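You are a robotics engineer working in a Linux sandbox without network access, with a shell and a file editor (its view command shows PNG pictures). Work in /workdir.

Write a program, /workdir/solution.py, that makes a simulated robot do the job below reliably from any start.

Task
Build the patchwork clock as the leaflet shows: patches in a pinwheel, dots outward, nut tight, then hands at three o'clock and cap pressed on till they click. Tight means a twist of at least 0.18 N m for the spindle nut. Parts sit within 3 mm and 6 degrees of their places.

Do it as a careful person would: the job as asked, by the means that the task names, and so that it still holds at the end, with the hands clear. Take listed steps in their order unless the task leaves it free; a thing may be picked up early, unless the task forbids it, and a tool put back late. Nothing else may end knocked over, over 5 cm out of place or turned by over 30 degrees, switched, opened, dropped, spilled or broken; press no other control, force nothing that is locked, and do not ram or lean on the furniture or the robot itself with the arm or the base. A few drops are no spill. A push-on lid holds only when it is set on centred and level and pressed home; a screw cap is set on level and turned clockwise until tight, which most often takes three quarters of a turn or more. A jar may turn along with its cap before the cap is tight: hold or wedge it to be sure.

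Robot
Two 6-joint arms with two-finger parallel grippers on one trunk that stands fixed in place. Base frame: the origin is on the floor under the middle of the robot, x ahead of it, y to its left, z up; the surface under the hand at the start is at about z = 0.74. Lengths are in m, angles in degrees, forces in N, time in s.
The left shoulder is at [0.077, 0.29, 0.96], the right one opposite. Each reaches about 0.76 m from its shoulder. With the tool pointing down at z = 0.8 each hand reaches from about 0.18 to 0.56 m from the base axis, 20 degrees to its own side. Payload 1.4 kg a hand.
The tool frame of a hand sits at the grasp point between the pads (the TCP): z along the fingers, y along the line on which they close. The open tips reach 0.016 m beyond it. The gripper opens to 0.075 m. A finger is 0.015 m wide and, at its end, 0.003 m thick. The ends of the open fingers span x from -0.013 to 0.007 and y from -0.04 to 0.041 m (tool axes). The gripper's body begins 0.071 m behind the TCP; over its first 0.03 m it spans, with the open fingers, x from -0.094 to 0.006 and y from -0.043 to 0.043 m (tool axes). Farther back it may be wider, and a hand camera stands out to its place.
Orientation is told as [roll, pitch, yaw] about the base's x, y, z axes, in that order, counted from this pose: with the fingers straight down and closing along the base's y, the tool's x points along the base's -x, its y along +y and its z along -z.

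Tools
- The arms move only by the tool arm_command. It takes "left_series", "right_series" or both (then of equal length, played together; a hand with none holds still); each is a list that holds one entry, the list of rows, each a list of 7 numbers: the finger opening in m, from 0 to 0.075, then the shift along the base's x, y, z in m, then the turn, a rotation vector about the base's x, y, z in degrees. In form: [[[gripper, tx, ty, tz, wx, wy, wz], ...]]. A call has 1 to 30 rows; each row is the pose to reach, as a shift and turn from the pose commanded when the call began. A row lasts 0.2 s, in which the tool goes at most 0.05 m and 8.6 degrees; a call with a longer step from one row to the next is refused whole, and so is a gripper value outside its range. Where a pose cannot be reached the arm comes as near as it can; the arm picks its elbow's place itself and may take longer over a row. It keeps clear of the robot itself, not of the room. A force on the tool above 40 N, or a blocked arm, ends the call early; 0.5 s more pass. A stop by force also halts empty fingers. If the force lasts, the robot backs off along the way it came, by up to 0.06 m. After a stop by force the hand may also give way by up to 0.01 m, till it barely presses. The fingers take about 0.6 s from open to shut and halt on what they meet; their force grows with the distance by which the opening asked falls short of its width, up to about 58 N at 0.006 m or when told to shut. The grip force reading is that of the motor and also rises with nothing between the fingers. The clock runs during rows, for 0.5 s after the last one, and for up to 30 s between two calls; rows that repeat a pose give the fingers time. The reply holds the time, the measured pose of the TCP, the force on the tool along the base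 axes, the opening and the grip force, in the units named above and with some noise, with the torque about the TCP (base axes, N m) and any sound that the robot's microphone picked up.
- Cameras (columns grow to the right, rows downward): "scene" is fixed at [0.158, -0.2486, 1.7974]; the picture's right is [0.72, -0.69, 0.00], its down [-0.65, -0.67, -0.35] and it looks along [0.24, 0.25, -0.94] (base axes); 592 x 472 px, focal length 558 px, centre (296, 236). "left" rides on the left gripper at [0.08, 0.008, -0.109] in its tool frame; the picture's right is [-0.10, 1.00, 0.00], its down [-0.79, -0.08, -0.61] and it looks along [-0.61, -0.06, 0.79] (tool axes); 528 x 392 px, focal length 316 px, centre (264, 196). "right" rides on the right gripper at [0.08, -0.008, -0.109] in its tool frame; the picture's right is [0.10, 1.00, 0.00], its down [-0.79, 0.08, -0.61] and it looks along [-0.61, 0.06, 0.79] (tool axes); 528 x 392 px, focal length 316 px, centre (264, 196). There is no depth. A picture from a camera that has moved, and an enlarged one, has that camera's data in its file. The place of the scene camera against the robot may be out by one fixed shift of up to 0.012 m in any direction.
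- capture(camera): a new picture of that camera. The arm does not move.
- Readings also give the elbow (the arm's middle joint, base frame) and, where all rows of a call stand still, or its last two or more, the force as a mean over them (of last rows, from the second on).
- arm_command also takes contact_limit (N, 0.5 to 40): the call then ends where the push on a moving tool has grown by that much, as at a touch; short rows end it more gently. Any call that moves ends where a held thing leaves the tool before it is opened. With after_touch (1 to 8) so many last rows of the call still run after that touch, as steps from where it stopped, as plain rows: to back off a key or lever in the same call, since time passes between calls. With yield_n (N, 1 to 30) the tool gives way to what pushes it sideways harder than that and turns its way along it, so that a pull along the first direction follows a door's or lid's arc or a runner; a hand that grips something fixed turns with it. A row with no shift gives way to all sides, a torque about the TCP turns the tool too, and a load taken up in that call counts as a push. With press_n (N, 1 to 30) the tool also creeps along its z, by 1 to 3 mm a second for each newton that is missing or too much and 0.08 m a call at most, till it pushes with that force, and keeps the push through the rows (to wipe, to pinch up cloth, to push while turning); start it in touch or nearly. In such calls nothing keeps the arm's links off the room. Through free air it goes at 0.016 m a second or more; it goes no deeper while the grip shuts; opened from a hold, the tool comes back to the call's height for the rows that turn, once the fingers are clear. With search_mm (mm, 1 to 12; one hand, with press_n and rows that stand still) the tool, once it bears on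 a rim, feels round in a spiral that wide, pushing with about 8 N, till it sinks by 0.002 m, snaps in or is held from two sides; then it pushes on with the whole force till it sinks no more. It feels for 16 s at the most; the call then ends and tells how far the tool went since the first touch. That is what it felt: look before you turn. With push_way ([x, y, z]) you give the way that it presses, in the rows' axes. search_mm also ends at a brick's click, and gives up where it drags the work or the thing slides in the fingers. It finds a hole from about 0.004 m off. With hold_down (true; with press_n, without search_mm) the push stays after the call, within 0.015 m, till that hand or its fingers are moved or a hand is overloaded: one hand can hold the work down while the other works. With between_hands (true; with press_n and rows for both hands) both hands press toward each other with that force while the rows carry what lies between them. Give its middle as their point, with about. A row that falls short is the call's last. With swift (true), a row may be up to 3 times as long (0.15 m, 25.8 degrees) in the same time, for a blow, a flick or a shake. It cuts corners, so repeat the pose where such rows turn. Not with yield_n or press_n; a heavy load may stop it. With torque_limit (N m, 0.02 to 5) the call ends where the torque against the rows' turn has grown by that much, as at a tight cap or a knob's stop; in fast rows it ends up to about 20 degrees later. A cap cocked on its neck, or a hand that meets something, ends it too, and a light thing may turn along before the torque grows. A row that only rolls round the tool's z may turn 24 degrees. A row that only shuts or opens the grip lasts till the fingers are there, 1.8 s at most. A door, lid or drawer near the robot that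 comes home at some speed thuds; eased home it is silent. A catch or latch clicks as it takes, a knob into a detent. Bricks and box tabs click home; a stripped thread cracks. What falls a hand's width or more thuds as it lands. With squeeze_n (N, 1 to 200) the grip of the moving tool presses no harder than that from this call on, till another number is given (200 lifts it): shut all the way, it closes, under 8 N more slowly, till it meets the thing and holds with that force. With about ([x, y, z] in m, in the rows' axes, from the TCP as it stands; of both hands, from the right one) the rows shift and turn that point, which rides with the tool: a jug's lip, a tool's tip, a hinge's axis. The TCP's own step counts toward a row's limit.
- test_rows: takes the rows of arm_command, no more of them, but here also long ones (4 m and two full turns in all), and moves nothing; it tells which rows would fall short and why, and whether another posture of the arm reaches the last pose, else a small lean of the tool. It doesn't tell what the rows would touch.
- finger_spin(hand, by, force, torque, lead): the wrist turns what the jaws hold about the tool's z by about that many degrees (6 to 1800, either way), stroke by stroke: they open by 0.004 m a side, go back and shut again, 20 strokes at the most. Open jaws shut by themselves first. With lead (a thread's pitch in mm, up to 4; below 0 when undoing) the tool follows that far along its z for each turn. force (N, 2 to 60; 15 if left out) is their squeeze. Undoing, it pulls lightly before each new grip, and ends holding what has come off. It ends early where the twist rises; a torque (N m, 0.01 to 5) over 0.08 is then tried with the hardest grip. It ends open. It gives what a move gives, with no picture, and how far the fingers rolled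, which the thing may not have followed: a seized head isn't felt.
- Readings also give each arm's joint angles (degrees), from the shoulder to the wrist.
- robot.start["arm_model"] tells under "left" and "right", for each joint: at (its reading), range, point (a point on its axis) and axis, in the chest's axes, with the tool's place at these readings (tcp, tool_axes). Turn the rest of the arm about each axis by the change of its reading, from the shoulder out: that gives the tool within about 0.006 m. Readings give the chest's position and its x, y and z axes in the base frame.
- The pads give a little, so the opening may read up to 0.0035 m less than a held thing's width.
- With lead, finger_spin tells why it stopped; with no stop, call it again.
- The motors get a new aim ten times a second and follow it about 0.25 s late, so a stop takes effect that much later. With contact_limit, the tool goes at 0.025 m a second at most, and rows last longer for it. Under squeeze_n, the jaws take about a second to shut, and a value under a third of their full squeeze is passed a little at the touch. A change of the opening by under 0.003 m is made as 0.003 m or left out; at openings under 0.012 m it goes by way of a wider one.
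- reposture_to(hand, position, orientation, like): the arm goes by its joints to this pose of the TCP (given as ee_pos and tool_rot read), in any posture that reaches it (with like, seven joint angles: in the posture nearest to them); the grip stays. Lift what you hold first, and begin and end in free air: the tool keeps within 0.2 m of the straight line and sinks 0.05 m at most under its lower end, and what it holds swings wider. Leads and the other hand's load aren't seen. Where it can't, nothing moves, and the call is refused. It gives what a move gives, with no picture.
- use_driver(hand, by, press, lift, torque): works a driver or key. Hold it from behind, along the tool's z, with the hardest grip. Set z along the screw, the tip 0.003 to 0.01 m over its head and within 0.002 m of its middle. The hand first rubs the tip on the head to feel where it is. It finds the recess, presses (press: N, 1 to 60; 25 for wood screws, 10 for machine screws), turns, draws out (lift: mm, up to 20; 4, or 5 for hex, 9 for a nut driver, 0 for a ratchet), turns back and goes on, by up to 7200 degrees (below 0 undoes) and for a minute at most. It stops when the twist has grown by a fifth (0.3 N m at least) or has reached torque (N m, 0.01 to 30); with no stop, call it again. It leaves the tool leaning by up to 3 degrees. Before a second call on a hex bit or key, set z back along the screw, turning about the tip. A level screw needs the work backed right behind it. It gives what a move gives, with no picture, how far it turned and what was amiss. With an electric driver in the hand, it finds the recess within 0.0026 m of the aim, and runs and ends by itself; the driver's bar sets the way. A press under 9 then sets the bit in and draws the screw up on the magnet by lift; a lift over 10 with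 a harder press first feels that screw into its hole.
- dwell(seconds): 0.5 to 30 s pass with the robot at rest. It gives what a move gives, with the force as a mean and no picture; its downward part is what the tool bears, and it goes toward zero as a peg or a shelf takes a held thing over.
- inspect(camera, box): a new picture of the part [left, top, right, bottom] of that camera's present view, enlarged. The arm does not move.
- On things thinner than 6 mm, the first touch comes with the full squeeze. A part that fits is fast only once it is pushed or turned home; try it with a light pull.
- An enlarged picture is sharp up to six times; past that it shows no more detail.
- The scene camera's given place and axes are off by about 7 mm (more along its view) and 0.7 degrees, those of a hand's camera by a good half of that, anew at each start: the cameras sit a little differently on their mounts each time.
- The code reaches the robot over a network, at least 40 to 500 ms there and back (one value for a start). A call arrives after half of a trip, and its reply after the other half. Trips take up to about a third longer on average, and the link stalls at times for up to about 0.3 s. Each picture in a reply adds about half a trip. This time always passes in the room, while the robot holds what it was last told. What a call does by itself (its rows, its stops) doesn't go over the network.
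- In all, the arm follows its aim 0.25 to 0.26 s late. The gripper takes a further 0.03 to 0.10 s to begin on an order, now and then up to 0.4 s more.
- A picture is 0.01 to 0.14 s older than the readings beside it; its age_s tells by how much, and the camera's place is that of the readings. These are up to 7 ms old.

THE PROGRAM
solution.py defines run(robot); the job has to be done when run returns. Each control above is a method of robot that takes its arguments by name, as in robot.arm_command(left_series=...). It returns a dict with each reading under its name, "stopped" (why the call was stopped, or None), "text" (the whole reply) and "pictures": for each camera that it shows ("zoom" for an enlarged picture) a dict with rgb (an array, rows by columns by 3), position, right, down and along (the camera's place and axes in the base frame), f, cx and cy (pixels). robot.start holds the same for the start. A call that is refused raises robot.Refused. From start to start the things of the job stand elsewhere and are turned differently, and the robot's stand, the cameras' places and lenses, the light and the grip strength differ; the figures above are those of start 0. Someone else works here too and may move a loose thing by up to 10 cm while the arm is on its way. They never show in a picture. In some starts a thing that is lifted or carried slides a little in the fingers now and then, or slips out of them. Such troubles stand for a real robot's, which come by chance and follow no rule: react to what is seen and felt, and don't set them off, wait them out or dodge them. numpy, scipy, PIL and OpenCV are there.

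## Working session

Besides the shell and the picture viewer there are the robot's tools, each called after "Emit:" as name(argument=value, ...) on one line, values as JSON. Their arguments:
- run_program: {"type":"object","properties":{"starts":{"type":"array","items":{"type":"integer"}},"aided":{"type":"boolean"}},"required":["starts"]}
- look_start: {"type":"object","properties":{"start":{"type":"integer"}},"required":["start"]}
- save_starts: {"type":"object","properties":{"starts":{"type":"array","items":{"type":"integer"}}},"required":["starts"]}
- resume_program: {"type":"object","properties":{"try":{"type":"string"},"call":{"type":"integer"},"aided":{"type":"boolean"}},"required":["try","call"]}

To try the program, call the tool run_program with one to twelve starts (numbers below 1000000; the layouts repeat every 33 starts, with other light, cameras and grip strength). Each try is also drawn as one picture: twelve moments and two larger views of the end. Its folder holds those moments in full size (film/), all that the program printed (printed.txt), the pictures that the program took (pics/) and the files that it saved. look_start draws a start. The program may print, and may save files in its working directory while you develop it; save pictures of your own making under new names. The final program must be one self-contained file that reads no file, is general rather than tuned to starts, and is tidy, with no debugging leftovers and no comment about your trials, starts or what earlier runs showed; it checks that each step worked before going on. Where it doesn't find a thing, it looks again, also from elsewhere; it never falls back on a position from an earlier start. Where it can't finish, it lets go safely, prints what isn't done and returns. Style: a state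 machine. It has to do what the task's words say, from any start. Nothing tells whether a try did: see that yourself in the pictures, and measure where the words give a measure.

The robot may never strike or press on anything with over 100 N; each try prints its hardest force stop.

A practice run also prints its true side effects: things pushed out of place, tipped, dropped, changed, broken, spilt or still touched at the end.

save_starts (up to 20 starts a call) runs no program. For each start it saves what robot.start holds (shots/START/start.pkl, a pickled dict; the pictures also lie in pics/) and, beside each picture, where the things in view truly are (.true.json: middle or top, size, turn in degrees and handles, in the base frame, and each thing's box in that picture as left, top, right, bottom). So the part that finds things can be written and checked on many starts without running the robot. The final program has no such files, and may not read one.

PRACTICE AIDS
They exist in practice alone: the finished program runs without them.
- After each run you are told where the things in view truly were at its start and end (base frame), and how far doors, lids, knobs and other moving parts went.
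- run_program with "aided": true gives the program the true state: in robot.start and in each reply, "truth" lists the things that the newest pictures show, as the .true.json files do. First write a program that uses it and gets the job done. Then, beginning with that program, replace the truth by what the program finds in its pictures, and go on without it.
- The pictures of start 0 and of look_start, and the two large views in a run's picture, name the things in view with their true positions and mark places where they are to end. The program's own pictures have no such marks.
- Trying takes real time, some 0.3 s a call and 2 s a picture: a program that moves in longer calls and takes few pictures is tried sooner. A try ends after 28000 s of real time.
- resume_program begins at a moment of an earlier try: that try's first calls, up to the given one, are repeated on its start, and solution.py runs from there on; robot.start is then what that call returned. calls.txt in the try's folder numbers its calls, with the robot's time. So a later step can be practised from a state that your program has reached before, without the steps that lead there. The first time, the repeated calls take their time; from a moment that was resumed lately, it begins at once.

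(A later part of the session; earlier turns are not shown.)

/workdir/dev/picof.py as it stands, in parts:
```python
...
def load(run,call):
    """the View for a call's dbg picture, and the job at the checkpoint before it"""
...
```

```bash
cd /workdir; sed -n 305,335p src/g_job.py; cat src/c_vision.py
```

```text
        self.travel(arm.joints_for(shifted(tool, way_out(tool))))
        fit = bench.close_look(arm, part, planned, 14, (6, 6))
        if fit.score < 0.45:
            part.lose()
            bench.scan(arm, part)
            self.rise()
            return self.choose
        self.sighted = part.turned_like(fit.in_room, planned)
        bench.recheck_round(arm, part, self.sighted)
        change = step_between(planned, part.T)
        crowding, _ = Planner(bench, self.arms, part).room(part.T @ choice.T, width_across(part, choice.T),
                                                           way_out(tool))
        note("approach", fit.score, change, step_between(part.T, self.sighted), crowding)  #DEV
        if norm(change[:3]) > 10 or norm(change[3:]) > 12 or crowding > choice.cost + 2:
            self.rise()
            return self.choose
        return self.pick

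    def pick(self):
        """Lowers the open fingers round the part by sight, grips it and lifts it."""
        arm, part, grasp = self.arm, self.part, self.choice.T
        rise, R, threaded = way_out(part.T @ grasp), part.T[:3, :3], self.bench.threaded(part, part.T)

        def goal(share):
            lying = rz(yaw_of(self.sighted @ inv(part.T))) @ R
            return shifted(pose(lying, apply(self.sighted, part.hub) - lying @ part.hub) @ grasp, rise * share)

        def measure(share):
            fit = self.bench.close_look(arm, part, self.sighted, 2, (2, 1.5))
            if fit.score < 0.5:
                fit = self.bench.close_look(arm, part, self.sighted, 9 if share else 4)
from b_shapes import *  #DEV


# ---------------------------------------------------------------- seeing

# Range of hue, weights of log red, green and blue that give the strength, and its least value.
COLOURS = {
    "red": ((-25, 10), (1, -1, 0), 0.45),
    "glossy red": ((-25, 30), (1, -1, 0), 0.3),
    "brown": ((8, 31), (2, -2, 0), 0.5),
    "brass": ((22, 60), (0.4, 0.4, -0.8), 0.5),
    "yellow": ((38, 64), (0, 1, -1), 0.5),
    "green": ((95, 157), (-1, 1, 0), 0.25),
    "teal": ((158, 200), (-1, 1, 0), 0.35),
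    "blue": ((205, 245), (-1, 0, 1), 0.45),
}
BLACKEST_OTHER = 0.62


def sample(image, pixels):
    pixels = pixels.astype(np.float32)
    return cv2.remap(image, pixels[..., 0], pixels[..., 1], cv2.INTER_LINEAR, borderMode=cv2.BORDER_REPLICATE)


class View:
    """A picture, the camera's pose in the room, and the bodies that hide things from it."""

    def __init__(self, picture, camera, gripper):
        self.rgb = np.ascontiguousarray(picture["rgb"], np.uint8)
        self.image = cv2.GaussianBlur(self.rgb.astype(np.float32), (0, 0), 0.8)
        self.f, self.centre = picture["f"], np.array([picture["cx"], picture["cy"]]) - 0.5
        self.size = np.array(self.rgb.shape[1::-1])
        self.camera, self.gripper, self.blockers = camera, gripper, gripper
        self._strengths = {}

    def behind(self, hulls):
        """The same view, allowing for more bodies of the room that hide things."""
        view, into_camera = copy.copy(self), inv(self.camera)
        view.blockers = self.gripper + [hull.moved(into_camera) for hull in hulls]
        return view

    def project(self, points):
        return self.f * points[..., :2] / np.maximum(points[..., 2:], 1.0) + self.centre

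    def rays(self, pixels):
        flat = (np.asarray(pixels, float) - self.centre) / self.f
        return unit(np.concatenate([flat, np.ones_like(flat[..., :1])], -1))

    def on_level(self, pixels, z):
        """Where the pixels' rays meet the level z of the room."""
        rays, eye = self.rays(pixels) @ self.camera[:3, :3].T, self.camera[:3, 3]
        return eye + rays * (z - eye[2]) / np.minimum(rays[..., 2:], -1e-3)

    def contains(self, pixels, margin=4):
        return ((pixels > margin) & (pixels < self.size - 1 - margin)).all(-1)

    def strength(self, colour):
        """How strongly each pixel shows a colour, and the least that a thing of that colour shows."""
        if colour not in self._strengths:
            if colour in COLOURS:
                (low, high), weights, least = COLOURS[colour]
                hue = cv2.cvtColor(self.image, cv2.COLOR_RGB2HSV)[..., 0]
                gate = np.clip(((high - low) / 2 + 3 - np.abs(wrap(hue - (low + high) / 2))) / 3, 0, 1)
                value = gate * cv2.transform(cv2.log(self.image + 10), np.array([weights], np.float32))
            elif colour == "black":
                value, least = -cv2.log((cv2.max(self.image[..., 0], self.image[..., 1]) + 10) / 265), BLACKEST_OTHER
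            else:
                value, least = cv2.log((self.image[..., 0] + 10) / 265), -1.6
            self._strengths[colour] = value, least
        return self._strengths[colour]

    def paint(self, canvas, corners, value, origin=(0, 0), scale=1.0):
        pixels = np.clip((self.project(corners) - origin) * scale, -2e4, 2e4)
        cv2.fillConvexPoly(canvas, cv2.convexHull(np.rint(pixels * 8).astype(np.int32)), value, shift=3)

    def hidden(self):
        if "hidden" not in self._strengths:
            mask = np.zeros(self.rgb.shape[:2], np.uint8)
            for hull in self.gripper:
                self.paint(mask, hull.corners, 1)
            self._strengths["hidden"] = cv2.dilate(mask, np.ones((int(self.f / 70) | 1,) * 2, np.uint8)) > 0
        return self._strengths["hidden"]

    def shows(self, points):
        """Whether each point of the room is in the picture and not behind the gripper."""
        pixels = self.project(apply(inv(self.camera), points))
        column, row = np.clip(pixels, 0, self.size - 1).astype(int).T
        return self.contains(pixels) & ~self.hidden()[row, column]

    def colour_at(self, colour, points):
        strength, least = self.strength(colour)
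        return sample(strength, self.project(apply(inv(self.camera), points))[None])[0] > least

    def draw(self, shape, T, origin, scale, size):
        """A small picture of the labels that the shape would show."""
        canvas, eye = np.zeros((size, size), np.uint8), inv(T)[:3, 3]
        order = range(len(shape.pieces))
        for i in order if eye[2] > 0 else reversed(order):
            self.paint(canvas, apply(T, shape.pieces[i].corners), shape.labels[i], origin, scale)
        for corners, normal, label in shape.marks:
            if label == LIGHT and (eye - corners[0]) @ normal > 0:
                self.paint(canvas, apply(T, corners), label, origin, scale)
        return canvas


class Edges:
    """The edges of a shape at a pose, each matched to the likeliest edge of the picture near it."""

    def __init__(self, view, shape, T, reach):
        points, tangent, out, kind, weight, glossy = shape.visible_edges(T)
        pixels = view.project(points)
        rays, distance = unit(points), norm(points, axis=1)
        keep = view.contains(pixels) & (first_hit(view.blockers, rays, 0.5) > distance)
        if shape.colour == "black":
            on_black = np.isfinite(first_hit([hull for hull in view.blockers if hull.black], rays, 0.5))
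            kind = np.where(on_black, CREASE, kind)
        self.share_seen = weight[keep].sum() / max(weight.sum(), 1e-9)
        self.points, self.pixels, self.kind, self.weight = points[keep], pixels[keep], kind[keep], weight[keep]
        along = unit(view.project(self.points + 0.1 * tangent[keep]) - self.pixels)
        self.normal = along[:, ::-1] * (1, -1)
        outward = view.project(self.points + 0.1 * out[keep]) - self.pixels
        self.normal *= np.where((self.normal * outward).sum(1) < 0, -1, 1)[:, None]
        self.offset, self.quality, self.coloured = np.zeros((3, len(self.points)))
        if len(self.points):
            self._match(view, shape.edge_colour, along, glossy[keep], reach)

    def _match(self, view, colour, along, glossy, reach):
        window = int(np.clip(reach / 2.5, 3, 8))
        steps = np.arange(-reach - window, reach + window + 1)
        line = self.pixels[:, None] + steps[:, None] * self.normal[:, None]
        profile = sum(sample(view.image, line + k * along[:, None]) for k in (-1.2, 0, 1.2)) / 3
        slope = norm(np.gradient(profile, axis=1), axis=2)
        middle = np.arange(window, len(steps) - window)

        def sides(values):
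            total = np.cumsum(np.pad(values, ((0, 0), (1, 0))), axis=1)
            return ((total[:, middle] - total[:, middle - window]) / window,
                    (total[:, middle + window + 1] - total[:, middle + 1]) / window)

        strength, least = view.strength(colour)
        inner, outer = sides(sample(strength, line))
        light_in, light_out = sides(np.log(profile.min(2) + 10))
        peak, kind = slope[:, middle], self.kind[:, None]
        own = np.clip((inner - least) / 0.15 + 1, 0, 1)
        own_beyond, step = outer > least - 0.1, 4 * peak / (norm(profile[:, middle], axis=2) + 15)
        contrast = np.select([kind == OUTLINE, kind == LIGHT_INSIDE, kind == DARK_INSIDE],
                             [own * (inner - outer), light_in - light_out, light_out - light_in],
                             own * own_beyond * step)
        sheen = glossy[:, None] * (1 - own) * np.clip((np.exp(light_in) - 90) / 30, 0, 1)
        contrast = np.maximum(contrast, sheen * (own_beyond | (kind == OUTLINE)) * np.minimum(step, 0.1))
        quality = np.tanh(contrast / 0.25) * np.clip((peak - 1.0) / 3, 0, 1)
        quality *= (peak >= slope[:, middle - 1]) & (peak > slope[:, middle + 1])
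        best = (quality * np.sqrt(peak) * np.exp(-(steps[middle] / reach) ** 2)).argmax(1)
        rows, at = np.arange(len(best)), middle[best]
        before, here, after = (slope[rows, at + k] for k in (-1, 0, 1))
        self.offset = steps[at] + np.clip((after - before) / np.maximum(4 * here - 2 * (before + after), 1e-6), -1, 1)
        self.quality, self.coloured = quality[rows, best], own[rows, best]

    def jacobian(self, view, origin):
        """Pixels of offset for each millimetre and degree of a step of the pose."""
        depth = self.points[:, 2:]
        shift = np.c_[self.normal, -(self.normal * self.points[:, :2] / depth).sum(1)] * view.f / depth
        return np.c_[shift, np.cross(self.points - origin, shift) * DEG]

    def score(self, tolerance):
        weight = self.weight * np.where(self.kind == CREASE, 0.4, 1)
        found = weight * np.minimum(self.quality / 0.25, 1) * np.exp(-(self.offset / tolerance) ** 2 / 2)
        pale = found @ ((self.kind <= CREASE) & (self.coloured < 0.3))
        sure = found.sum() - pale
        return (sure + min(0.8 * pale, 2 * sure)) / (weight.sum() + 2)


class Fit:
    """The pose of a shape in a camera's frame, refined on the edges of the picture."""

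    def __init__(self, view, shape, T, slack, spread=(30, 30)):
        """Searches up to slack millimetres from T; spread is how far it is likely to be shifted and turned."""
        self.view, self.shape, self.start = view, shape, T
        scale = view.f / max(T[2, 3], 30)
        stiffness = np.diag(np.repeat(spread, 3) ** -2.0)
        reach, self.noise = min(slack * scale, 45), 0.35 + shape.roughness * scale
        last = max(3, int(3 * self.noise))
        reaches = []
        while reach > last:
            reaches.append(int(reach))
            reach *= 0.7
        for reach in reaches + [last] * 3:
            edges = Edges(view, shape, T, reach)
            J, pull, step = edges.jacobian(view, T[:3, 3]), step_between(T, self.start), np.zeros(6)
            for width in np.geomspace(reach * 0.6, max(reach / 6, self.noise), 4):
                weight = edges.weight * edges.quality / (1 + ((edges.offset - J @ step) / width / 1.5) ** 2) ** 2
                weighted = J.T * weight / (2 * width) ** 2
                self.information = weighted @ J
                step = np.linalg.solve(self.information + stiffness, weighted @ edges.offset + stiffness @ pull)
            T = stepped(T, step / max(1, norm(step[3:]) / 10))
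        self.T, self.edges = T, Edges(view, shape, T, last)
        self.score, self.share_seen = self.edges.score(1.5 * self.noise), self.edges.share_seen

    @property
    def in_room(self):
        return self.view.camera @ self.T


def spots(view, colour, level, smallest, largest):
    """The places, at a level of the room, of the sharply bounded spots of a colour and a size in mm2."""
    strength, least = view.strength(colour)
    sharpness = cv2.morphologyEx(strength, cv2.MORPH_GRADIENT, np.ones((3, 3), np.uint8)) * ~view.hidden()
    found = []
    for threshold in least + np.arange(0, 1.5 if colour == "black" else 0.75, 0.12):
        mask = ((strength > threshold) & ~view.hidden()).astype(np.uint8)
        for contour in cv2.findContours(mask, cv2.RETR_LIST, cv2.CHAIN_APPROX_NONE)[0]:
            area, rim = -cv2.contourArea(contour, True), contour[:, 0]
            if area > 12:
                place = view.on_level(rim.mean(0), level)
                if smallest < area * (apply(inv(view.camera), place)[2] / view.f) ** 2 < largest:
                    found.append((np.percentile(sharpness[rim[:, 1], rim[:, 0]], [20, 50]).mean(), place))
    kept = []
    for clearness, place in sorted(found, key=lambda entry: -entry[0]):
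        if clearness > 0.12 and all(norm(place - other) > 18 for other in kept):
            kept.append(place)
    return kept


def edge_field(strength, seen, faint):
    """A field whose sum over a region tells how well sharp edges enclose it."""
    slope_y, slope_x = np.gradient(cv2.GaussianBlur(strength, (0, 0), 1))
    steepness = np.hypot(slope_x, slope_y)
    gain = seen * steepness / (steepness ** 2 + faint ** 2)
    return -np.gradient(slope_x * gain, axis=1) - np.gradient(slope_y * gain, axis=0)


def guesses(view, shape, place, rotations):
    """For each rotation, the pose near a place of the room whose outline fits best; the likeliest first."""
    size, centre = 48, shape.middle
    place = apply(inv(view.camera), place)
    scale = size * place[2] / (view.f * 1.15 * shape.span)
    origin = view.project(place) - size / 2 / scale
    crop = np.c_[np.eye(2) * 3 * scale, 1 + 3 * (size / 2 - origin * scale)]
    strength, least = view.strength(shape.colour)
    strength = cv2.warpAffine(strength, crop, (6 * size, 6 * size), borderMode=cv2.BORDER_REPLICATE)
    seen = cv2.warpAffine((~view.hidden()).astype(np.uint8), crop, (6 * size, 6 * size))
    field = edge_field(strength, seen * (cv2.dilate(strength, np.ones((7, 7))) > least), 0.04)
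    field = cv2.GaussianBlur(cv2.resize(field, (2 * size, 2 * size), interpolation=cv2.INTER_AREA), (0, 0), 0.6)
    found = []
    for R in rotations:
        R = view.camera[:3, :3].T @ R
        T = pose(R, place - R @ centre)
        drawn = (view.draw(shape, T, origin - 1 / (3 * scale), 3 * scale, 3 * size) == BODY).astype(np.float32)
        drawn = cv2.resize(drawn, (size, size), interpolation=cv2.INTER_AREA)
        _, match, _, at = cv2.minMaxLoc(cv2.matchTemplate(field, drawn, cv2.TM_CCORR))
        shift = np.r_[(np.array(at) - size / 2) / scale * place[2] / view.f, 0]
        found.append((match / (np.hypot(*np.gradient(drawn)).sum() + 1) ** 0.6, shifted(T, shift)))
    return [T for _, T in sorted(found, key=lambda entry: -entry[0])]


def followed(view, shape, T, slack, spread=(6, 3)):
    """A fit near a pose in the room; the search is widened up to the slack if a narrow one fails."""
    T = inv(view.camera) @ T
    fit = Fit(view, shape, T, min(slack, 5), spread)
    if slack > 5:
        for shift in at_height(circle(0.7 * slack, 8), 0):
            if fit.score < 0.55:
                fit = max(fit, Fit(view, shape, shifted(T, shift), 5, spread), key=by_score)
    return fit


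def polished(fit):
    """The best of a fit and of new fits begun near it."""
    for slack, step in zip((6, 3, 3, 3, 3, 1.5), (np.zeros(3), 7 * X, -7 * X, 7 * Y, -7 * Y, np.zeros(3))):
        if fit.score < 0.85:
            other = Fit(fit.view, fit.shape, stepped(fit.T, np.r_[0, 0, 0, step]), slack)
            fit = other if other.score > fit.score + 0.03 else fit
    if fit.shape.outline_symmetry < 360:
        poses = [fit.T @ pose(rz(yaw)) for yaw in range(0, 360, fit.shape.outline_symmetry)]
        agreement = np.array([print_agreement(fit.view, fit.shape, T) for T in poses])
        if agreement.max() > max(agreement[0], 0) + 0.25:
            note("  print turned", agreement)  #DEV
            return Fit(fit.view, fit.shape, poses[agreement.argmax()], 3)
    return fit


def print_agreement(view, shape, T):
    """The correlation of the picture's lightness with a shape's light print at a pose."""
    points = apply(T, shape.face)
    pixels = view.project(points)
    seen = view.contains(pixels) & (first_hit(view.blockers, unit(points), 1) > norm(points, axis=1))
    if seen.sum() < 20 or unit(points.mean(0)) @ T[:3, 2] > -0.15:
        return 0.0
    colours = sample(view.image, pixels[None])[0][seen]
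    covariance = np.cov(2 * colours.min(1) - colours.max(1), shape.printed[seen])
    return covariance[0, 1] / math.sqrt((covariance[0, 0] + 50) * (covariance[1, 1] + 0.005))


def fused(T, fits):
    """The pose near T of a carrier, from fits of things that ride on it, each with its play in the carrier's axes."""
    information, pull, axes = np.diag([0.01] * 3 + [0.2] * 3), np.zeros(6), np.kron(np.eye(2), T[:3, :3])
    for fit, play in fits:
        lever = np.eye(6)
        lever[:3, 3:] = np.cross(np.eye(3), fit.start[:3, 3] - T[:3, 3]).T * DEG
        depth = np.r_[unit(fit.T[:3, 3]), 0, 0, 0] * norm(play[:3])
        doubt = axes * play ** 2 @ axes.T + np.outer(depth, depth)
        weight = lever.T @ np.linalg.solve(np.eye(6) + fit.information @ doubt, fit.information)
        information, pull = information + weight @ lever, pull + weight @ step_between(fit.start, fit.T)
    return stepped(T, np.linalg.solve(information, pull))


def by_score(fit):
    return fit.score


def dark_dots(view):
    """The pixels of small dark dots on a light ground."""
    grey = view.image[..., 0]
    ground = cv2.morphologyEx(grey, cv2.MORPH_CLOSE, np.ones((15, 15), np.uint8))
    mask = ((grey < 0.72 * ground) & (ground > 110) & ~view.hidden()).astype(np.uint8)
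    _, _, boxes, middles = cv2.connectedComponentsWithStats(mask)
    width, height, area = boxes[:, 2:].T
    return middles[(area > 2) & (area > 0.45 * width * height) & (np.maximum(width, height) < 16)]


def clock_guesses(view):
    """Poses of the clock, but for a number of quarter turns, that suit the dots in a view."""
    pixels = dark_dots(view)
    places = view.on_level(pixels, CLOCK_FLOOR + RIM_DOTS[0, 2])
    pixels, seen = pixels[on_bench(places)], places[on_bench(places), :2] @ (1, 1j)
    model, found = RIM_DOTS[:, :2] @ (1, 1j), {}
    for (a, b), (i, j) in itertools.product(itertools.permutations(seen, 2), [(0, 1), (1, 2), (0, 2), (1, 3)]):
        factor = (b - a) / (model[j] - model[i])
        if 0.85 < abs(factor) < 1.15:
            gaps = np.abs((a + (model - model[i]) * factor)[:, None] - seen)
            near = gaps.min(1) < 9
            if near.sum() >= 4:
                found[frozenset(gaps.argmin(1)[near])] = RIM_DOTS[near], pixels[gaps.argmin(1)[near]]
    for points, matched in sorted(found.values(), key=lambda entry: -len(entry[0]))[:4]:
        flat = (matched - view.centre) / view.f
        _, vectors, shifts, _ = cv2.solvePnPGeneric(points, flat, np.eye(3), None, flags=cv2.SOLVEPNP_IPPE)
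        for vector, shift in zip(vectors, shifts):
            T = view.camera @ pose(turn(vector.ravel() / DEG), shift.ravel())
            if tilt_of(T) < 14 and abs(T[2, 3] - CLOCK_FLOOR) < 50:
                yield T


def on_bench(points):
    """Whether points lie over the part of the table that is in front of the leaflet."""
    return (points[..., 0] > 160) & (points[..., 0] < 720) & (np.abs(points[..., 1]) < 580)
```

```bash
cd /workdir; cat src/trace_dev.py; cat dev/devsol.py; cat solution.py; cat dev/ed.py; ls runs | tail -15; grep -h VERDICT runs/028_*/trace.txt
```

```text
import numpy as np, cv2, os, time, pickle
np.set_printoptions(precision=2,suppress=True,linewidth=250)
TR={'f':None,'calls':0,'t':0,'n':0,'truth':{},'skip':()}
KEYS=set(['stopped','text','time_s','chest position','chest axes','pictures','arm_model','truth']+[a+b for a in('left_','right_') for b in('ee_pos','tool_rot','ft_force','ft_torque','grip_width','finger_force','joint angles','elbow')])
def note(*a):
    if TR['f'] is None: TR['f']=open('trace.txt','w',buffering=1)
    print(f"[{TR['calls']}]",*[f'{x:.2f}' if isinstance(x,float) else x for x in a],file=TR['f'])
def heard(arm,reply):
    TR['t']=reply.get('time_s')
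    for k in reply:
        if k not in KEYS: KEYS.add(k);note('   KEY',k,str(reply[k])[:100])
    for l in reply['text'].split('\n'):
        if l and not l.startswith(('left_','right_','time_s','chest','left joints allow','right joints allow')): note('   TEXT',l[:400])
def show(tag,*fits,view=None):
    if not TR.get('pics'): return
    v=view or fits[0].view;im=v.rgb.copy()
    for k,f in enumerate(fits):
        e=f.edges
        for u,q,d in zip(e.pixels,e.quality,e.offset):
            im[int(round(u[1])),int(round(u[0]))]=c=(0,255,255) if q>.15 and abs(d)<1.5*f.noise else (255,0,255)
            if v.f>400: cv2.circle(im,tuple(int(x) for x in np.rint(u*8)),5,c,-1,cv2.LINE_AA,3)
    t=f"{TR['calls']} {tag} "+' '.join(f'{f.score:.2f}' for f in fits)
    cv2.putText(im,t,(3,385),0,.5,(0,0,0),3);cv2.putText(im,t,(3,385),0,.5,(255,255,255))
    os.makedirs('dbg',exist_ok=True);TR['n']+=1
    cv2.imwrite(f"dbg/{TR['calls']:04d}_{TR['n']%100:02d}_{tag.replace(' ','-')}.jpg",im[...,::-1],[cv2.IMWRITE_JPEG_QUALITY,90,cv2.IMWRITE_JPEG_SAMPLING_FACTOR,cv2.IMWRITE_JPEG_SAMPLING_FACTOR_444])
def keep(tag,**kw):
    if not TR.get('pics'): return
    os.makedirs('keep',exist_ok=True)
    for k,v in kw.items():
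        if hasattr(v,'rgb'): kw[k]=dict(rgb=v.rgb,f=v.f,cx=v.centre[0]+.5,cy=v.centre[1]+.5,camera=v.camera,gripper=[(h.corners,h.planes,h.black) for h in v.gripper],blockers=[(h.corners,h.planes,h.black) for h in v.blockers])
    pickle.dump(kw,open(f"keep/{TR['calls']:04d}_{tag.replace(' ','-')}.pkl",'wb'))
class Counted:
    def __init__(s,robot): s._r=robot;s.start=robot.start;s.Refused=robot.Refused
    def __getattr__(s,k):
        f=getattr(s._r,k)
        def g(**kw):
            TR['calls']+=1;r=f(**kw)
            for t in r.get('truth') or []: TR['truth'][t['name']]=t
            return r
        return g
class _P(pickle.Pickler):
    def persistent_id(s,o): return 'robot' if isinstance(o,Counted) else None
def checkpoint(job,state):
    note('STATE',state.__name__,'t',TR['t'],'cpu',time.process_time())
    t=TR['truth']
    if job.part is not None and job.part.kind=='nut' and all(k in t for k in('clock board','centre square','spindle nut')):
        note('  TRUE square',float((t['centre square']['yaw']-t['clock board']['yaw']+45)%90-45),'clock',t['clock board']['yaw'],'nut',t['spindle nut']['foot_top_z'][0]*1000-770,t['spindle nut']['yaw'])
    os.makedirs('ck',exist_ok=True)
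    for a in job.arms: a.first_picture['rgb']=None
    with open(f"ck/{TR['calls']:04d}_{state.__name__}.pkl",'wb') as f: _P(f).dump(job)
    for a in job.arms: a.first_picture['rgb']=np.zeros((392,528,3),np.uint8)
    if TR.get('hook'): TR['hook'](job,state)
def restore(path,robot):
    class U(pickle.Unpickler):
        def persistent_load(s,i): return robot
    job=U(open(path,'rb')).load();n,st=os.path.basename(path)[:-4].split('_',1);TR['calls']=int(n)
    import e_world
    for a in job.arms: a.first_picture['rgb']=np.zeros((392,528,3),np.uint8)
    for p,q in zip(job.bench.parts,e_world.parts_in_order()):
        for k,v in vars(q).items():
            if k in('shape','seats','tips','ledges','body','hub') or not hasattr(p,k): setattr(p,k,v)
    fresh=e_world.Bench()
    for k,v in vars(fresh).items():
        if k.endswith('shape') or not hasattr(job.bench,k): setattr(job.bench,k,v)
    if robot is not None:
        import g_job
        st0=robot.start;robot.start=pickle.load(open('/workdir/shots/0/start.pkl','rb'));j=g_job.Job(robot);robot.start=st0
        for o,n in [(job,j)]+list(zip(job.arms,j.arms)):
            for k,v in vars(n).items():
                if not hasattr(o,k): setattr(o,k,v)
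    return job,getattr(job,st,None)
def dump_world(job):
    from a_geometry import yaw_of,tilt_of,apply
    for p in job.bench.parts:
        note('   ',p.name,*((apply(p.T,p.shape.middle),yaw_of(p.T),tilt_of(p.T)) if p.T is not None else ('missing',)))
def tell_choice(job,tag,c,T):
    if c.arm is None: return note(tag,'none')
    note(tag,c.arm.name,float(c.cost),'open',float(c.opening),c.T[:3,3],*(('q',c.arm.joints_for(T@c.T),'pitch',float(np.degrees(np.arctan2(-c.T[2,0],-c.T[2,2])))) if T is not None else ()))
def moved(kind,arm,q0,what,par,free):
    with open('moves.pkl','ab') as f: pickle.dump((TR['calls'],kind,arm.name,q0,what,arm.q,par,free,arm.force,arm.torque),f)
import os
os.environ['OPENBLAS_NUM_THREADS']='1'
import sys,traceback
sys.path.insert(0,'/workdir/src')
from g_job import *
def main(robot,resume=None,hook=None,after=None,pics=True,skip=()):
    TR["skip"]=skip
    robot=Counted(robot);TR['pics']=pics;TR['hook']=hook
    try:
        if resume: job,state=restore(resume,robot)
        else: job=Job(robot);state=job.begin
        if after: after(job,state)
        else: job.run(state)
    except StopIteration: pass
    except Exception:
        note(traceback.format_exc());print(traceback.format_exc()[-600:])
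    note('END',TR['t'])
    try: verdict(robot.capture(camera='scene').get('truth'))
    except Exception: note(traceback.format_exc())
def verdict(truth):
    if not truth: return
    c=[t for t in truth if t['name']=='clock board'][0];R=rz(c['yaw']+90);o=np.array(c['centre'])*1000-R@(12,0,0);o[2]=0
    out=[];bad=[];k=0;n=0
    for t in truth:
        p=R.T@(np.array(t['centre'])*1000-o);y=t['yaw']-c['yaw'];nm=t['name']
        if nm=='clock patch': w=rz(-90*k)@(40.5,40.5,776);y=wrap(y+90*k);k+=1
        elif nm=='hour strip': a=90*round(math.atan2(p[1],p[0])/DEG/90);w=rz(a)@(40.5,0,771);y=wrap(y-a)
        elif nm=='centre square': w=(0,0,779);y=wrap(y,90)
        elif nm=='spindle nut': w=(0,0,792.5);y=0
        elif nm=='hour hand': w=(0,-18.5,803.5);y=wrap(y)
        elif nm=='minute hand': w=(30,0,813.5);y=wrap(y)
        elif nm=='spindle cap': w=(0,0,825);y=0
        else: continue
        n+=1;d=norm(p-w);tl=min(t['tilt'],180-t['tilt']);s=f"{nm.split()[-1]} {d:.1f}/{y:.0f}/{tl}";out.append(s)
        if d>2.8 or abs(y)>5.5 or tl>5.5: bad.append(s)
    note('VERDICT','OK' if n==13 and not bad else f'BAD seen {n} {bad}');note('  truth',' '.join(out))
def is_start(robot,*ns):
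    def key(s): return np.r_[s['left_ee_pos'],s['right_ee_pos'],s['pictures']['scene']['position']]
    return any(np.abs(key(robot.start)-key(pickle.load(open(f'/workdir/shots/{n}/start.pkl','rb')))).max()<6e-4 for n in ns)
import sys; sys.path.insert(0,'/workdir/dev')
from devsol import *
import time
T0=time.time()
def hook(job,state):
    if job.troubles>=10 or time.time()-T0>3000: raise StopIteration
def run(robot):
    main(robot,hook=hook)
def sub(path,a,b,n=1):
    path='/workdir/src/'+path if not path.startswith('/') else path
    s=open(path).read(); assert s.count(a)>=1,(path,a); assert n==0 or s.count(a)==1,('many',path,a)
    open(path,'w').write(s.replace(a,b))
def between(path,a,b,new):
    path='/workdir/src/'+path if not path.startswith('/') else path
    s=open(path).read(); i=s.index(a); j=s.index(b,i+1) if b else len(s)
    open(path,'w').write(s[:i]+new+s[j:])
027_start7
027_start8
027_start9
028_start10
028_start11
028_start12
028_start13
028_start14
028_start15
028_start16
028_start17
028_start18
028_start23
028_start24
028_start9
[1120] VERDICT OK
[1360] VERDICT OK
[1223] VERDICT BAD seen 13 ['hand 322.2/-121/0', 'cap 291.0/0/0']
[1350] VERDICT BAD seen 13 ['square 0.6/-7/0']
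[371] VERDICT BAD seen 13 ['patch 149.8/161/0', 'patch 356.3/-78/0', 'patch 203.9/125/0', 'patch 300.2/51/0', 'strip 245.5/88/0', 'strip 297.3/88/0', 'nut 239.8/0/0', 'hand 163.8/-1/0', 'hand 337.7/170/0', 'cap 325.5/0/0']
[1289] VERDICT OK
[1389] VERDICT BAD seen 13 ['patch 153.0/0/13', 'patch 155.0/0/13', 'patch 173.0/0/13', 'patch 171.0/0/13', 'strip 162.0/0/13', 'strip 164.0/0/13', 'strip 172.0/1/13', 'strip 154.0/1/13', 'square 163.0/1/13', 'nut 166.5/0/13', 'hand 95.0/-146/19', 'hand 162.8/126/13', 'cap 274.5/0/0']
[1362] VERDICT OK
[1290] VERDICT OK
[448] VERDICT BAD seen 13 ['patch 118.0/-34/0', 'patch 300.6/-48/0', 'patch 263.5/-104/0', 'patch 317.8/141/0', 'strip 287.3/119/0', 'nut 243.7/0/0', 'hand 151.3/5/0', 'hand 284.7/-11/90', 'cap 343.1/0/0']
[1498] VERDICT OK
[1431] VERDICT OK
```

```bash
cd /workdir; cat src/a_geometry.py | head -40; sed -n 1,239p src/b_shapes.py
```

```text
"""Builds the patchwork clock with two soft arms, guided by their hand cameras.

Lengths are in millimetres and angles in degrees; metres appear only in the calls to the robot.
A pose is a 4 x 4 matrix.
"""
import copy
import itertools
import math
from dataclasses import dataclass, replace
from functools import cached_property

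import cv2
import numpy as np
from scipy.optimize import least_squares
from scipy.spatial import ConvexHull, cKDTree

cv2.setNumThreads(1)

# ---------------------------------------------------------------- geometry

X, Y, Z = np.eye(3)
DOWN = np.diag([-1.0, 1.0, -1.0])
DEG = math.pi / 180
norm = np.linalg.norm


def unit(v):
    return v / np.maximum(norm(v, axis=-1, keepdims=True), 1e-12)


def rx(a):
    c, s = math.cos(a * DEG), math.sin(a * DEG)
    return np.array([[1, 0, 0], [0, c, -s], [0, s, c]])


def ry(a):
    c, s = math.cos(a * DEG), math.sin(a * DEG)
    return np.array([[c, 0, s], [0, 1, 0], [-s, 0, c]])


from a_geometry import *  #DEV


# ---------------------------------------------------------------- what the things look like

OUTLINE, CREASE, LIGHT_INSIDE, DARK_INSIDE = range(4)
BODY, LIGHT, OTHER = 1, 2, 3
TABLE = 740.0
CLOCK_FLOOR = TABLE + 30
PITCH = 40.5
SPINDLE_TOP = 55.0
THREAD_LEAD = 1.5
SPINDLE_STEPS = [(SPINDLE_TOP, 1.6), (49.0, 2.6), (39.0, 3.6), (28.5, 5.0)]  # top and radius of each step
RIM_DOTS = np.array([rz(90 * quarter) @ (76, 43.88 * side, 4.45) for quarter in range(4) for side in (-1, 1)])


class Shape:
    """A rigid thing: convex pieces, marks on its faces and points along its edges."""

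    def __init__(self, colour, spacing=2.0, roughness=0.05):
        self.colour = self.edge_colour = colour
        self.spacing, self.roughness = spacing, roughness
        self.pieces, self.labels, self.marks, self.drums = [], [], [], []
        self.edges = np.zeros((0, 16))
        self.solids = self.pieces
        self.outline_symmetry, self.face, self.printed = 360, None, None

    @cached_property
    def corners(self):
        return np.vstack([piece.corners for piece in self.pieces])

    @cached_property
    def middle(self):
        return (self.corners.min(0) + self.corners.max(0)) / 2

    @cached_property
    def span(self):
        return norm(np.ptp(self.corners, axis=0))

    @cached_property
    def skin(self):
        """Points spread over the surface."""
        points = []
        for piece in self.solids:
            low, high = piece.corners.reshape(2, -1, 3)
            for ring in np.linspace(low, high, int(norm(high[0] - low[0]) / 7) + 2):
                for a, b in zip(ring, np.roll(ring, -1, 0)):
                    points += list(np.linspace(a, b, int(norm(b - a) / 4) + 2)[1:])
        return np.array(points)

    def hulls(self, T):
        return [piece.moved(T) for piece in self.solids]

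    def _add(self, points, tangent, normal_a, normal_b, rounding, kind, weight):
        vectors = np.broadcast_arrays(points, tangent, normal_a, normal_b)
        numbers = np.tile([rounding, kind, weight, len(self.pieces) - 1], (len(points), 1))
        self.edges = np.vstack([self.edges, np.hstack([*vectors, numbers])])

    def line(self, a, b, *rest):
        count = max(1, int(norm(b - a) / self.spacing))
        share = (np.arange(count)[:, None] + 1) / (count + 1)
        self._add(a + (b - a) * share, unit(b - a), *rest)

    def bulk(self, outline, bottom, top, label=OTHER):
        self.pieces.append(Hull.prism(outline, bottom, top, self.colour == "black"))
        self.labels.append(label)
        return self

    def block(self, outline, bottom, top, rounding, foot_weight=1.0):
        """An upright convex prism with rounded edges; the outline runs anticlockwise."""
        self.bulk(outline, bottom, top, BODY)
        corners = at_height(outline, 0)
        out = np.cross(unit(np.roll(corners, -1, 0) - corners), Z)
        before = np.roll(out, 1, 0)
        corners -= rounding * (out + before) / (1 + (out * before).sum(1))[:, None]
        low, high = Z * (bottom + rounding), Z * (top - rounding)
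        for a, b, side, last in zip(corners, np.roll(corners, -1, 0), out, before):
            self.line(a + high, b + high, side, Z, rounding, OUTLINE, 1)
            self.line(a + low, b + low, side, -Z, rounding, OUTLINE, foot_weight)
            if top - bottom > 2 * self.spacing:
                self.line(a + low, a + high, side, last, rounding, OUTLINE, foot_weight)
        return self

    def rim(self, radius, z, slope_a, slope_b):
        """A circular edge between two faces whose normals rise by the two slopes."""
        out = at_height(circle(1, int(2 * math.pi * radius / self.spacing)), 0)
        a, b = (out * math.cos(s * DEG) + Z * math.sin(s * DEG) for s in (slope_a, slope_b))
        self._add(out * radius + Z * z, np.cross(Z, out), a, b, 0, OUTLINE, 1)
        return self

    def drum(self, radius, bottom, top, *rims):
        """An upright cylinder whose edges are given by rims."""
        self.bulk(circle(radius), bottom, top, BODY)
        self.drums.append((radius, bottom + 0.7, top - 0.7, len(self.pieces) - 1))
        for rim in rims:
            self.rim(*rim)
        return self

    def ring(self, radius, top):
        """A cylinder with chamfered edges."""
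        return self.drum(radius, 0, top, (radius - 0.7, 0, -45, -90), (radius, 0.7, 0, -45),
                         (radius, top - 0.7, 0, 45), (radius - 0.7, top, 45, 90))

    def bore(self, radius, top, weight):
        """A hole whose wall has the colour of the faces."""
        outline = circle(radius, 24)[::-1]
        return self.mark(outline, top, CREASE, weight).mark(outline, 0, CREASE, weight, -1)

    def mark(self, outline, z, kind, weight=1.0, facing=1):
        """A print or an opening on a level face; the outline runs anticlockwise."""
        corners = at_height(outline, z)
        for a, b in zip(corners, np.roll(corners, -1, 0)):
            self.line(a, b, np.cross(unit(b - a), Z), Z * facing, 0, kind, weight)
        self.marks.append((corners, Z * facing, LIGHT if kind == LIGHT_INSIDE else OTHER))
        return self

    def light_print(self, outline, z, outline_symmetry):
        """A print on the top face, which alone tells the shape from itself turned by an angle."""
        across = [np.arange(2.5 - half, half - 2, 1.7) for half in self.corners.max(0)[:2]]
        self.outline_symmetry, self.face = outline_symmetry, at_height(np.array(list(itertools.product(*across))), z)
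        self.printed = Hull.prism(outline, z - 1, z + 1).distance(self.face) < 0
        return self.mark(outline, z, LIGHT_INSIDE)

    def visible_edges(self, T):
        """Points, tangents, outward directions, kinds, weights and glossiness, for a camera at the origin."""
        eye = inv(T)[:3, 3]
        point, tangent, a, b = (self.edges[:, i:i + 3] for i in range(0, 12, 3))
        rounding, kind, weight, owner = self.edges[:, 12:].T
        sight = unit(eye - point)
        front_a, front_b = (a * sight).sum(1), (b * sight).sum(1)
        solid = kind == OUTLINE
        crease = solid & (np.minimum(front_a, front_b) > 0.15)
        keep = np.where(solid, crease | (front_a * front_b < 0), front_b > 0.15)
        across = unit(np.cross(tangent, sight))
        across *= np.sign((across * (a + b)).sum(1))[:, None]
        point = point + np.where(crease[:, None], unit(a + b), across) * rounding[:, None]
        glossy = (kind <= CREASE) & (front_b > 0) & (b[:, 2] != 0)
        rows = [np.c_[point, tangent, np.where((solid & ~crease)[:, None], across, a), np.where(crease, CREASE, kind),
                      np.where(crease, 0.4, 1) * weight, owner, glossy][keep]]
        for radius, bottom, top, piece in self.drums:
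            if norm(eye[:2]) > 1.5 * radius:
                for side in (-1, 1):
                    out = rz(side * math.acos(radius / norm(eye[:2])) / DEG) @ unit(eye * (1, 1, 0))
                    rows.append([[*(out * radius + Z * z), *Z, *out, OUTLINE, 1, piece, 0]
                                 for z in np.linspace(bottom, top, 7)[1:-1]])
        rows = np.vstack(rows)
        point = apply(T, rows[:, :3])
        keep = rows[:, 10] > 0
        if len(self.pieces) > 1:
            rays, distance = unit(point), norm(point, axis=1)
            for i, piece in enumerate(self.pieces):
                hit = np.where(rows[:, 11] == i, np.inf, piece.moved(T).entry(rays, 0.2))
                keep &= hit > distance
                if self.labels[i] == BODY:
                    keep &= np.isinf(hit) | (rows[:, 9] != OUTLINE)
        rows, R = rows[keep], T[:3, :3]
        return point[keep], rows[:, 3:6] @ R.T, rows[:, 6:9] @ R.T, rows[:, 9], rows[:, 10], rows[:, 12]


def patch_shape(colour):
    """The cream half lies on the side of +y and -x."""
    shape = Shape(colour, 2.5).bulk(rectangle(14.5, 14.5), -6, 0).block(rectangle(28.05, 28.05), 0, 18, 1.1)
    return shape.light_print(rectangle(27, 27)[:3], 18.25, 90)


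def strip_shape():
    """The dot lies toward +x."""
    shape = Shape("brown").bulk(rectangle(14.5, 5.5), -6, 0).block(rectangle(28, 11.3), 0, 8.1, 1.2)
    return shape.light_print(circle(5.05, 20, 19), 8.5, 180)


def square_shape():
    shape = Shape("green", 1.3).block(rectangle(11.3, 11.3), 0, 18, 0.8)
    return shape.mark(circle(5.65), 18, DARK_INSIDE, 0.6).mark(circle(5.65), 0, DARK_INSIDE, 0.6, -1)


def nut_shape():
    return Shape("brass", 1.0, 0.2).ring(12.8, 9).bore(5.53, 9, 1.5)


def cap_shape():
    shape = Shape("red", 0.7).drum(6.8, 7, 10.05, (6.8, 7, 0, 1), (6.8, 10.05, 0, 62))
    shape.edge_colour = "glossy red"
    return shape.ring(6.99, 7).mark(circle(1.9, 12), 0, DARK_INSIDE, 1, -1)


def hand_shape(radius, hole, widest, width, tip):
    """The blade leaves the foot of the hub toward +x."""
    blade = [(radius - 2, 2.9), (radius - 2, -2.9), (widest, -width), (tip, 0), (widest, width)]
    return Shape("black", 1.0).block(np.array(blade), 0.16, 1.88, 0).ring(radius, 9).bore(hole, 9, 0.8)


def clock_shape():
    """The origin is at the spindle's foot, and x points to twelve o'clock."""
    shape = Shape("wood", 5.0).bulk(rectangle(12, 15, 94), -12, -6)
    shape.bulk(circle(5, 8), 0, 28.5).bulk(circle(3.2, 8), 28.5, SPINDLE_TOP)
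    shape.solids = shape.pieces + [Hull.prism(rectangle(82, 82), -12, -0.6)]
    shape.block(rectangle(82.1, 82.1), -12, 4.5, 0.8, 0.3)
    for quarter in range(4):
        R = rz(90 * quarter)[:2, :2].T
        shape.solids.append(Hull.prism(rectangle(6, 82, 76) @ R, 0, 4.5))
        shape.mark(rectangle(15.25, 15.25, PITCH, PITCH) @ R, 0, DARK_INSIDE, 0.8)
        shape.mark(rectangle(15.25, 6.2, PITCH) @ R, 0, DARK_INSIDE, 0.8)
    shape.mark(rectangle(70, 70), 4.5, DARK_INSIDE, 0.3)
    for x, y, z in RIM_DOTS:
        shape.mark(circle(2.45, 10, x, y), z, DARK_INSIDE, 2)
    return shape


def fingers_shape(opening):
    """The outlines of the fingers that their own camera sees, in the tool's frame."""
    shape = Shape("black", 0.8)
    lines = [((6.5, 2.66, 14), (6.5, 7.41, -12.55), Y, 1), ((6.5, 7.41, -12.55), (6.5, 16.77, -35), Y, 0.5),
             ((-7.38, 0, 14), (-37.73, 0, -30), -Y, 0.3), ((5.5, 0, 15.8), (5.5, 2.45, 15.8), X, 8)]
    for mirror, (a, b, out, weight) in itertools.product([(1, 1, 1), (1, -1, 1)], lines):
        shape.line((a + Y * opening / 2) * mirror, (b + Y * opening / 2) * mirror, out * mirror, X, 0,
                   DARK_INSIDE, weight)
    return shape


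# Height along the tool's z, rear edge along its x and thickness, for sections through a finger.
FINGER_SECTIONS = [(15.8, -5, 2.7), (-12.5, -28, 7.8), (-30, -45, 15.5), (-42, -63, 23), (-48, -88, 36),
                   (-71, -90, 41)]
FINGER_FRONT = 6.5


def finger_hulls(side):
    rings = [[(x, side * y, z) for x in (rear, FINGER_FRONT) for y in (0, thick)]
             for z, rear, thick in FINGER_SECTIONS]
    return [Hull(a + b, black=True) for a, b in zip(rings, rings[1:])]


FINGERS = {side: finger_hulls(side) for side in (-1, 1)}
PALM = Hull.prism(rectangle(50, 48, -44), -90, -57, black=True)


def gripper_hulls(opening, T=np.eye(4)):
    return [PALM.moved(T)] + [hull.moved(T @ pose(p=Y * side * opening / 2))
                              for side in (-1, 1) for hull in FINGERS[side]]
```

```bash
cd /workdir; python3 - <<'E'
import json,glob,numpy as np
for n in range(33):
    f=glob.glob(f'shots/{n}/pics/*scene*.true.json')
    t=json.load(open(f[0]))
    t=t if isinstance(t,list) else t.get('things',t)
    if n==0:
        for x in t: print({k:v for k,v in x.items() if k!='box'})
    g=lambda nm:[x for x in t if nm in x['name']]
    def s(x): return f"({x['centre'][0]*1000:.0f},{x['centre'][1]*1000:.0f},{x['yaw']})"
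    parts=[x for x in t if x['name'] in('clock patch','hour strip','centre square','spindle nut','hour hand','minute hand','spindle cap')]
    print(n,'leaf',*[s(x) for x in g('leaflet')],'boards',*[s(x) for x in g('board')],'max x',max(x['centre'][0] for x in parts),'min',min(x['centre'][0] for x in parts))
E
```

```text
{'name': 'clock board', 'centre': [0.452, 0.096, 0.782], 'size': [0.164, 0.188, 0.085], 'yaw': -92.0, 'tilt': 0, 'foot_top_z': [0.74, 0.825]}
{'name': 'clock patch', 'centre': [0.357, 0.254, 0.756], 'size': [0.056, 0.056, 0.024], 'yaw': 99.0, 'tilt': 18, 'foot_top_z': [0.735, 0.778]}
{'name': 'clock patch', 'centre': [0.391, 0.432, 0.755], 'size': [0.056, 0.056, 0.024], 'yaw': 138.0, 'tilt': 11, 'foot_top_z': [0.736, 0.775]}
{'name': 'clock patch', 'centre': [0.544, 0.248, 0.758], 'size': [0.056, 0.056, 0.024], 'yaw': 166.0, 'tilt': 0, 'foot_top_z': [0.746, 0.77]}
{'name': 'clock patch', 'centre': [0.52, 0.409, 0.758], 'size': [0.056, 0.056, 0.024], 'yaw': -87.0, 'tilt': 0, 'foot_top_z': [0.746, 0.77]}
{'name': 'hour strip', 'centre': [0.575, -0.072, 0.753], 'size': [0.023, 0.056, 0.014], 'yaw': -134.0, 'tilt': 0, 'foot_top_z': [0.746, 0.76]}
{'name': 'hour strip', 'centre': [0.478, -0.238, 0.753], 'size': [0.023, 0.056, 0.014], 'yaw': -103.0, 'tilt': 0, 'foot_top_z': [0.746, 0.76]}
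{'name': 'hour strip', 'centre': [0.55, -0.158, 0.753], 'size': [0.023, 0.056, 0.014], 'yaw': -90.0, 'tilt': 0, 'foot_top_z': [0.746, 0.76]}
{'name': 'hour strip', 'centre': [0.576, -0.215, 0.753], 'size': [0.023, 0.056, 0.014], 'yaw': 174.0, 'tilt': 0, 'foot_top_z': [0.746, 0.76]}
{'name': 'centre square', 'centre': [0.49, -0.089, 0.755], 'size': [0.023, 0.023, 0.018], 'yaw': -135.0, 'tilt': 0, 'foot_top_z': [0.746, 0.764]}
{'name': 'spindle nut', 'centre': [0.46, -0.13, 0.75], 'size': [0.026, 0.026, 0.009], 'yaw': 180.0, 'tilt': 0, 'foot_top_z': [0.746, 0.755]}
{'name': 'hour hand', 'centre': [0.381, -0.059, 0.757], 'size': [0.055, 0.018, 0.009], 'yaw': 158.0, 'tilt': 0, 'foot_top_z': [0.753, 0.762]}
{'name': 'minute hand', 'centre': [0.347, -0.19, 0.752], 'size': [0.016, 0.076, 0.009], 'yaw': 90.0, 'tilt': 12, 'foot_top_z': [0.74, 0.764]}
{'name': 'spindle cap', 'centre': [0.496, -0.173, 0.752], 'size': [0.014, 0.014, 0.012], 'yaw': 54.0, 'tilt': 0, 'foot_top_z': [0.746, 0.758]}
{'name': 'patch board', 'centre': [0.464, 0.317, 0.743], 'size': [0.2, 0.2, 0.006], 'yaw': -90.0, 'tilt': 0, 'foot_top_z': [0.74, 0.746]}
{'name': 'clock parts board', 'centre': [0.48, -0.13, 0.746], 'size': [0.23, 0.23, 0.013], 'yaw': -90.0, 'tilt': 0, 'foot_top_z': [0.74, 0.753]}
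0 leaf boards (452,96,-92.0) (464,317,-90.0) (480,-130,-90.0) max x 0.576 min 0.347
1 leaf boards (443,-9,-89.0) (480,-230,-90.0) (465,215,-90.0) max x 0.576 min 0.28
2 leaf boards (457,50,-90.0) (465,265,-90.0) (480,-180,-90.0) max x 0.584 min 0.231
3 leaf boards (504,44,-99.0) (480,-180,-90.0) (465,265,-90.0) max x 0.576 min 0.355
4 leaf boards (506,156,-90.0) (515,365,-90.0) (521,-81,-93.0) max x 0.625 min 0.422
5 leaf boards (497,107,-92.0) (515,315,-90.0) max x 0.643 min 0.398
6 leaf boards (510,55,-93.0) (519,268,-89.0) max x 0.624 min 0.364
7 leaf boards (490,52,-82.0) (515,265,-90.0) (530,-180,-90.0) max x 0.645 min 0.43
8 leaf boards (450,156,-93.0) (480,-80,-90.0) (465,365,-90.0) max x 0.584 min 0.353
9 leaf boards (479,61,-87.0) (465,265,-90.0) (480,-180,-90.0) max x 0.585 min 0.276
10 leaf boards (455,-2,-85.0) (480,-230,-90.0) (454,221,-83.0) max x 0.55 min 0.299
11 leaf boards (460,47,-87.0) (480,-180,-90.0) (444,264,-99.0) max x 0.587 min 0.243
12 leaf boards (450,50,-91.0) (456,262,-95.0) (480,-180,-90.0) max x 0.584 min 0.282
13 leaf boards (441,57,-88.0) (465,265,-90.0) (484,-191,-86.0) max x 0.577 min 0.358
14 leaf boards (476,39,-91.0) (465,265,-90.0) (487,-199,-92.0) max x 0.559 min 0.289
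15 leaf boards (493,7,-85.0) (515,215,-90.0) (526,-221,-93.0) max x 0.637 min 0.429
16 leaf boards (504,-6,-90.0) (498,222,-88.0) max x 0.633 min 0.4
17 leaf boards (469,95,-90.0) (465,315,-90.0) max x 0.581 min 0.234
18 leaf boards (457,107,89.0) (445,313,-87.0) (480,-128,-91.0) max x 0.608 min 0.321
19 leaf boards (460,-10,-91.0) (480,-230,-90.0) (465,215,-90.0) max x 0.598 min 0.356
20 leaf boards (457,-50,-90.0) (465,165,-90.0) (483,-277,-94.0) max x 0.582 min 0.325
21 leaf boards (444,50,-88.0) (465,265,-90.0) (480,-180,-90.0) max x 0.589 min 0.349
22 leaf boards (475,41,-92.0) (480,-180,-90.0) (465,265,-90.0) max x 0.55 min 0.336
23 leaf boards (389,48,-95.0) (480,-180,-90.0) (469,265,-88.0) max x 0.578 min 0.334
24 leaf boards (544,46,-89.0) (515,265,-90.0) (530,-180,-90.0) max x 0.625 min 0.435
25 leaf boards (506,98,-83.0) (515,315,-90.0) (530,-130,-90.0) max x 0.639 min 0.318
26 leaf boards (462,-4,-91.0) (480,-230,-90.0) (465,215,-90.0) max x 0.576 min 0.296
27 leaf boards (508,42,-88.0) (515,265,-90.0) (530,-180,-90.0) max x 0.634 min 0.403
28 leaf boards (507,100,-90.0) (515,322,-90.0) max x 0.631 min 0.298
29 leaf boards (391,44,82.0) (465,265,-90.0) (480,-180,-90.0) max x 0.581 min 0.297
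30 leaf boards (492,50,86.0) (465,265,-90.0) (482,-178,-88.0) max x 0.595 min 0.354
31 leaf boards (541,38,-86.0) (515,265,-90.0) max x 0.649 min 0.289
32 leaf boards (474,96,-91.0) (449,316,-95.0) (480,-124,-88.0) max x 0.596 min 0.282
```

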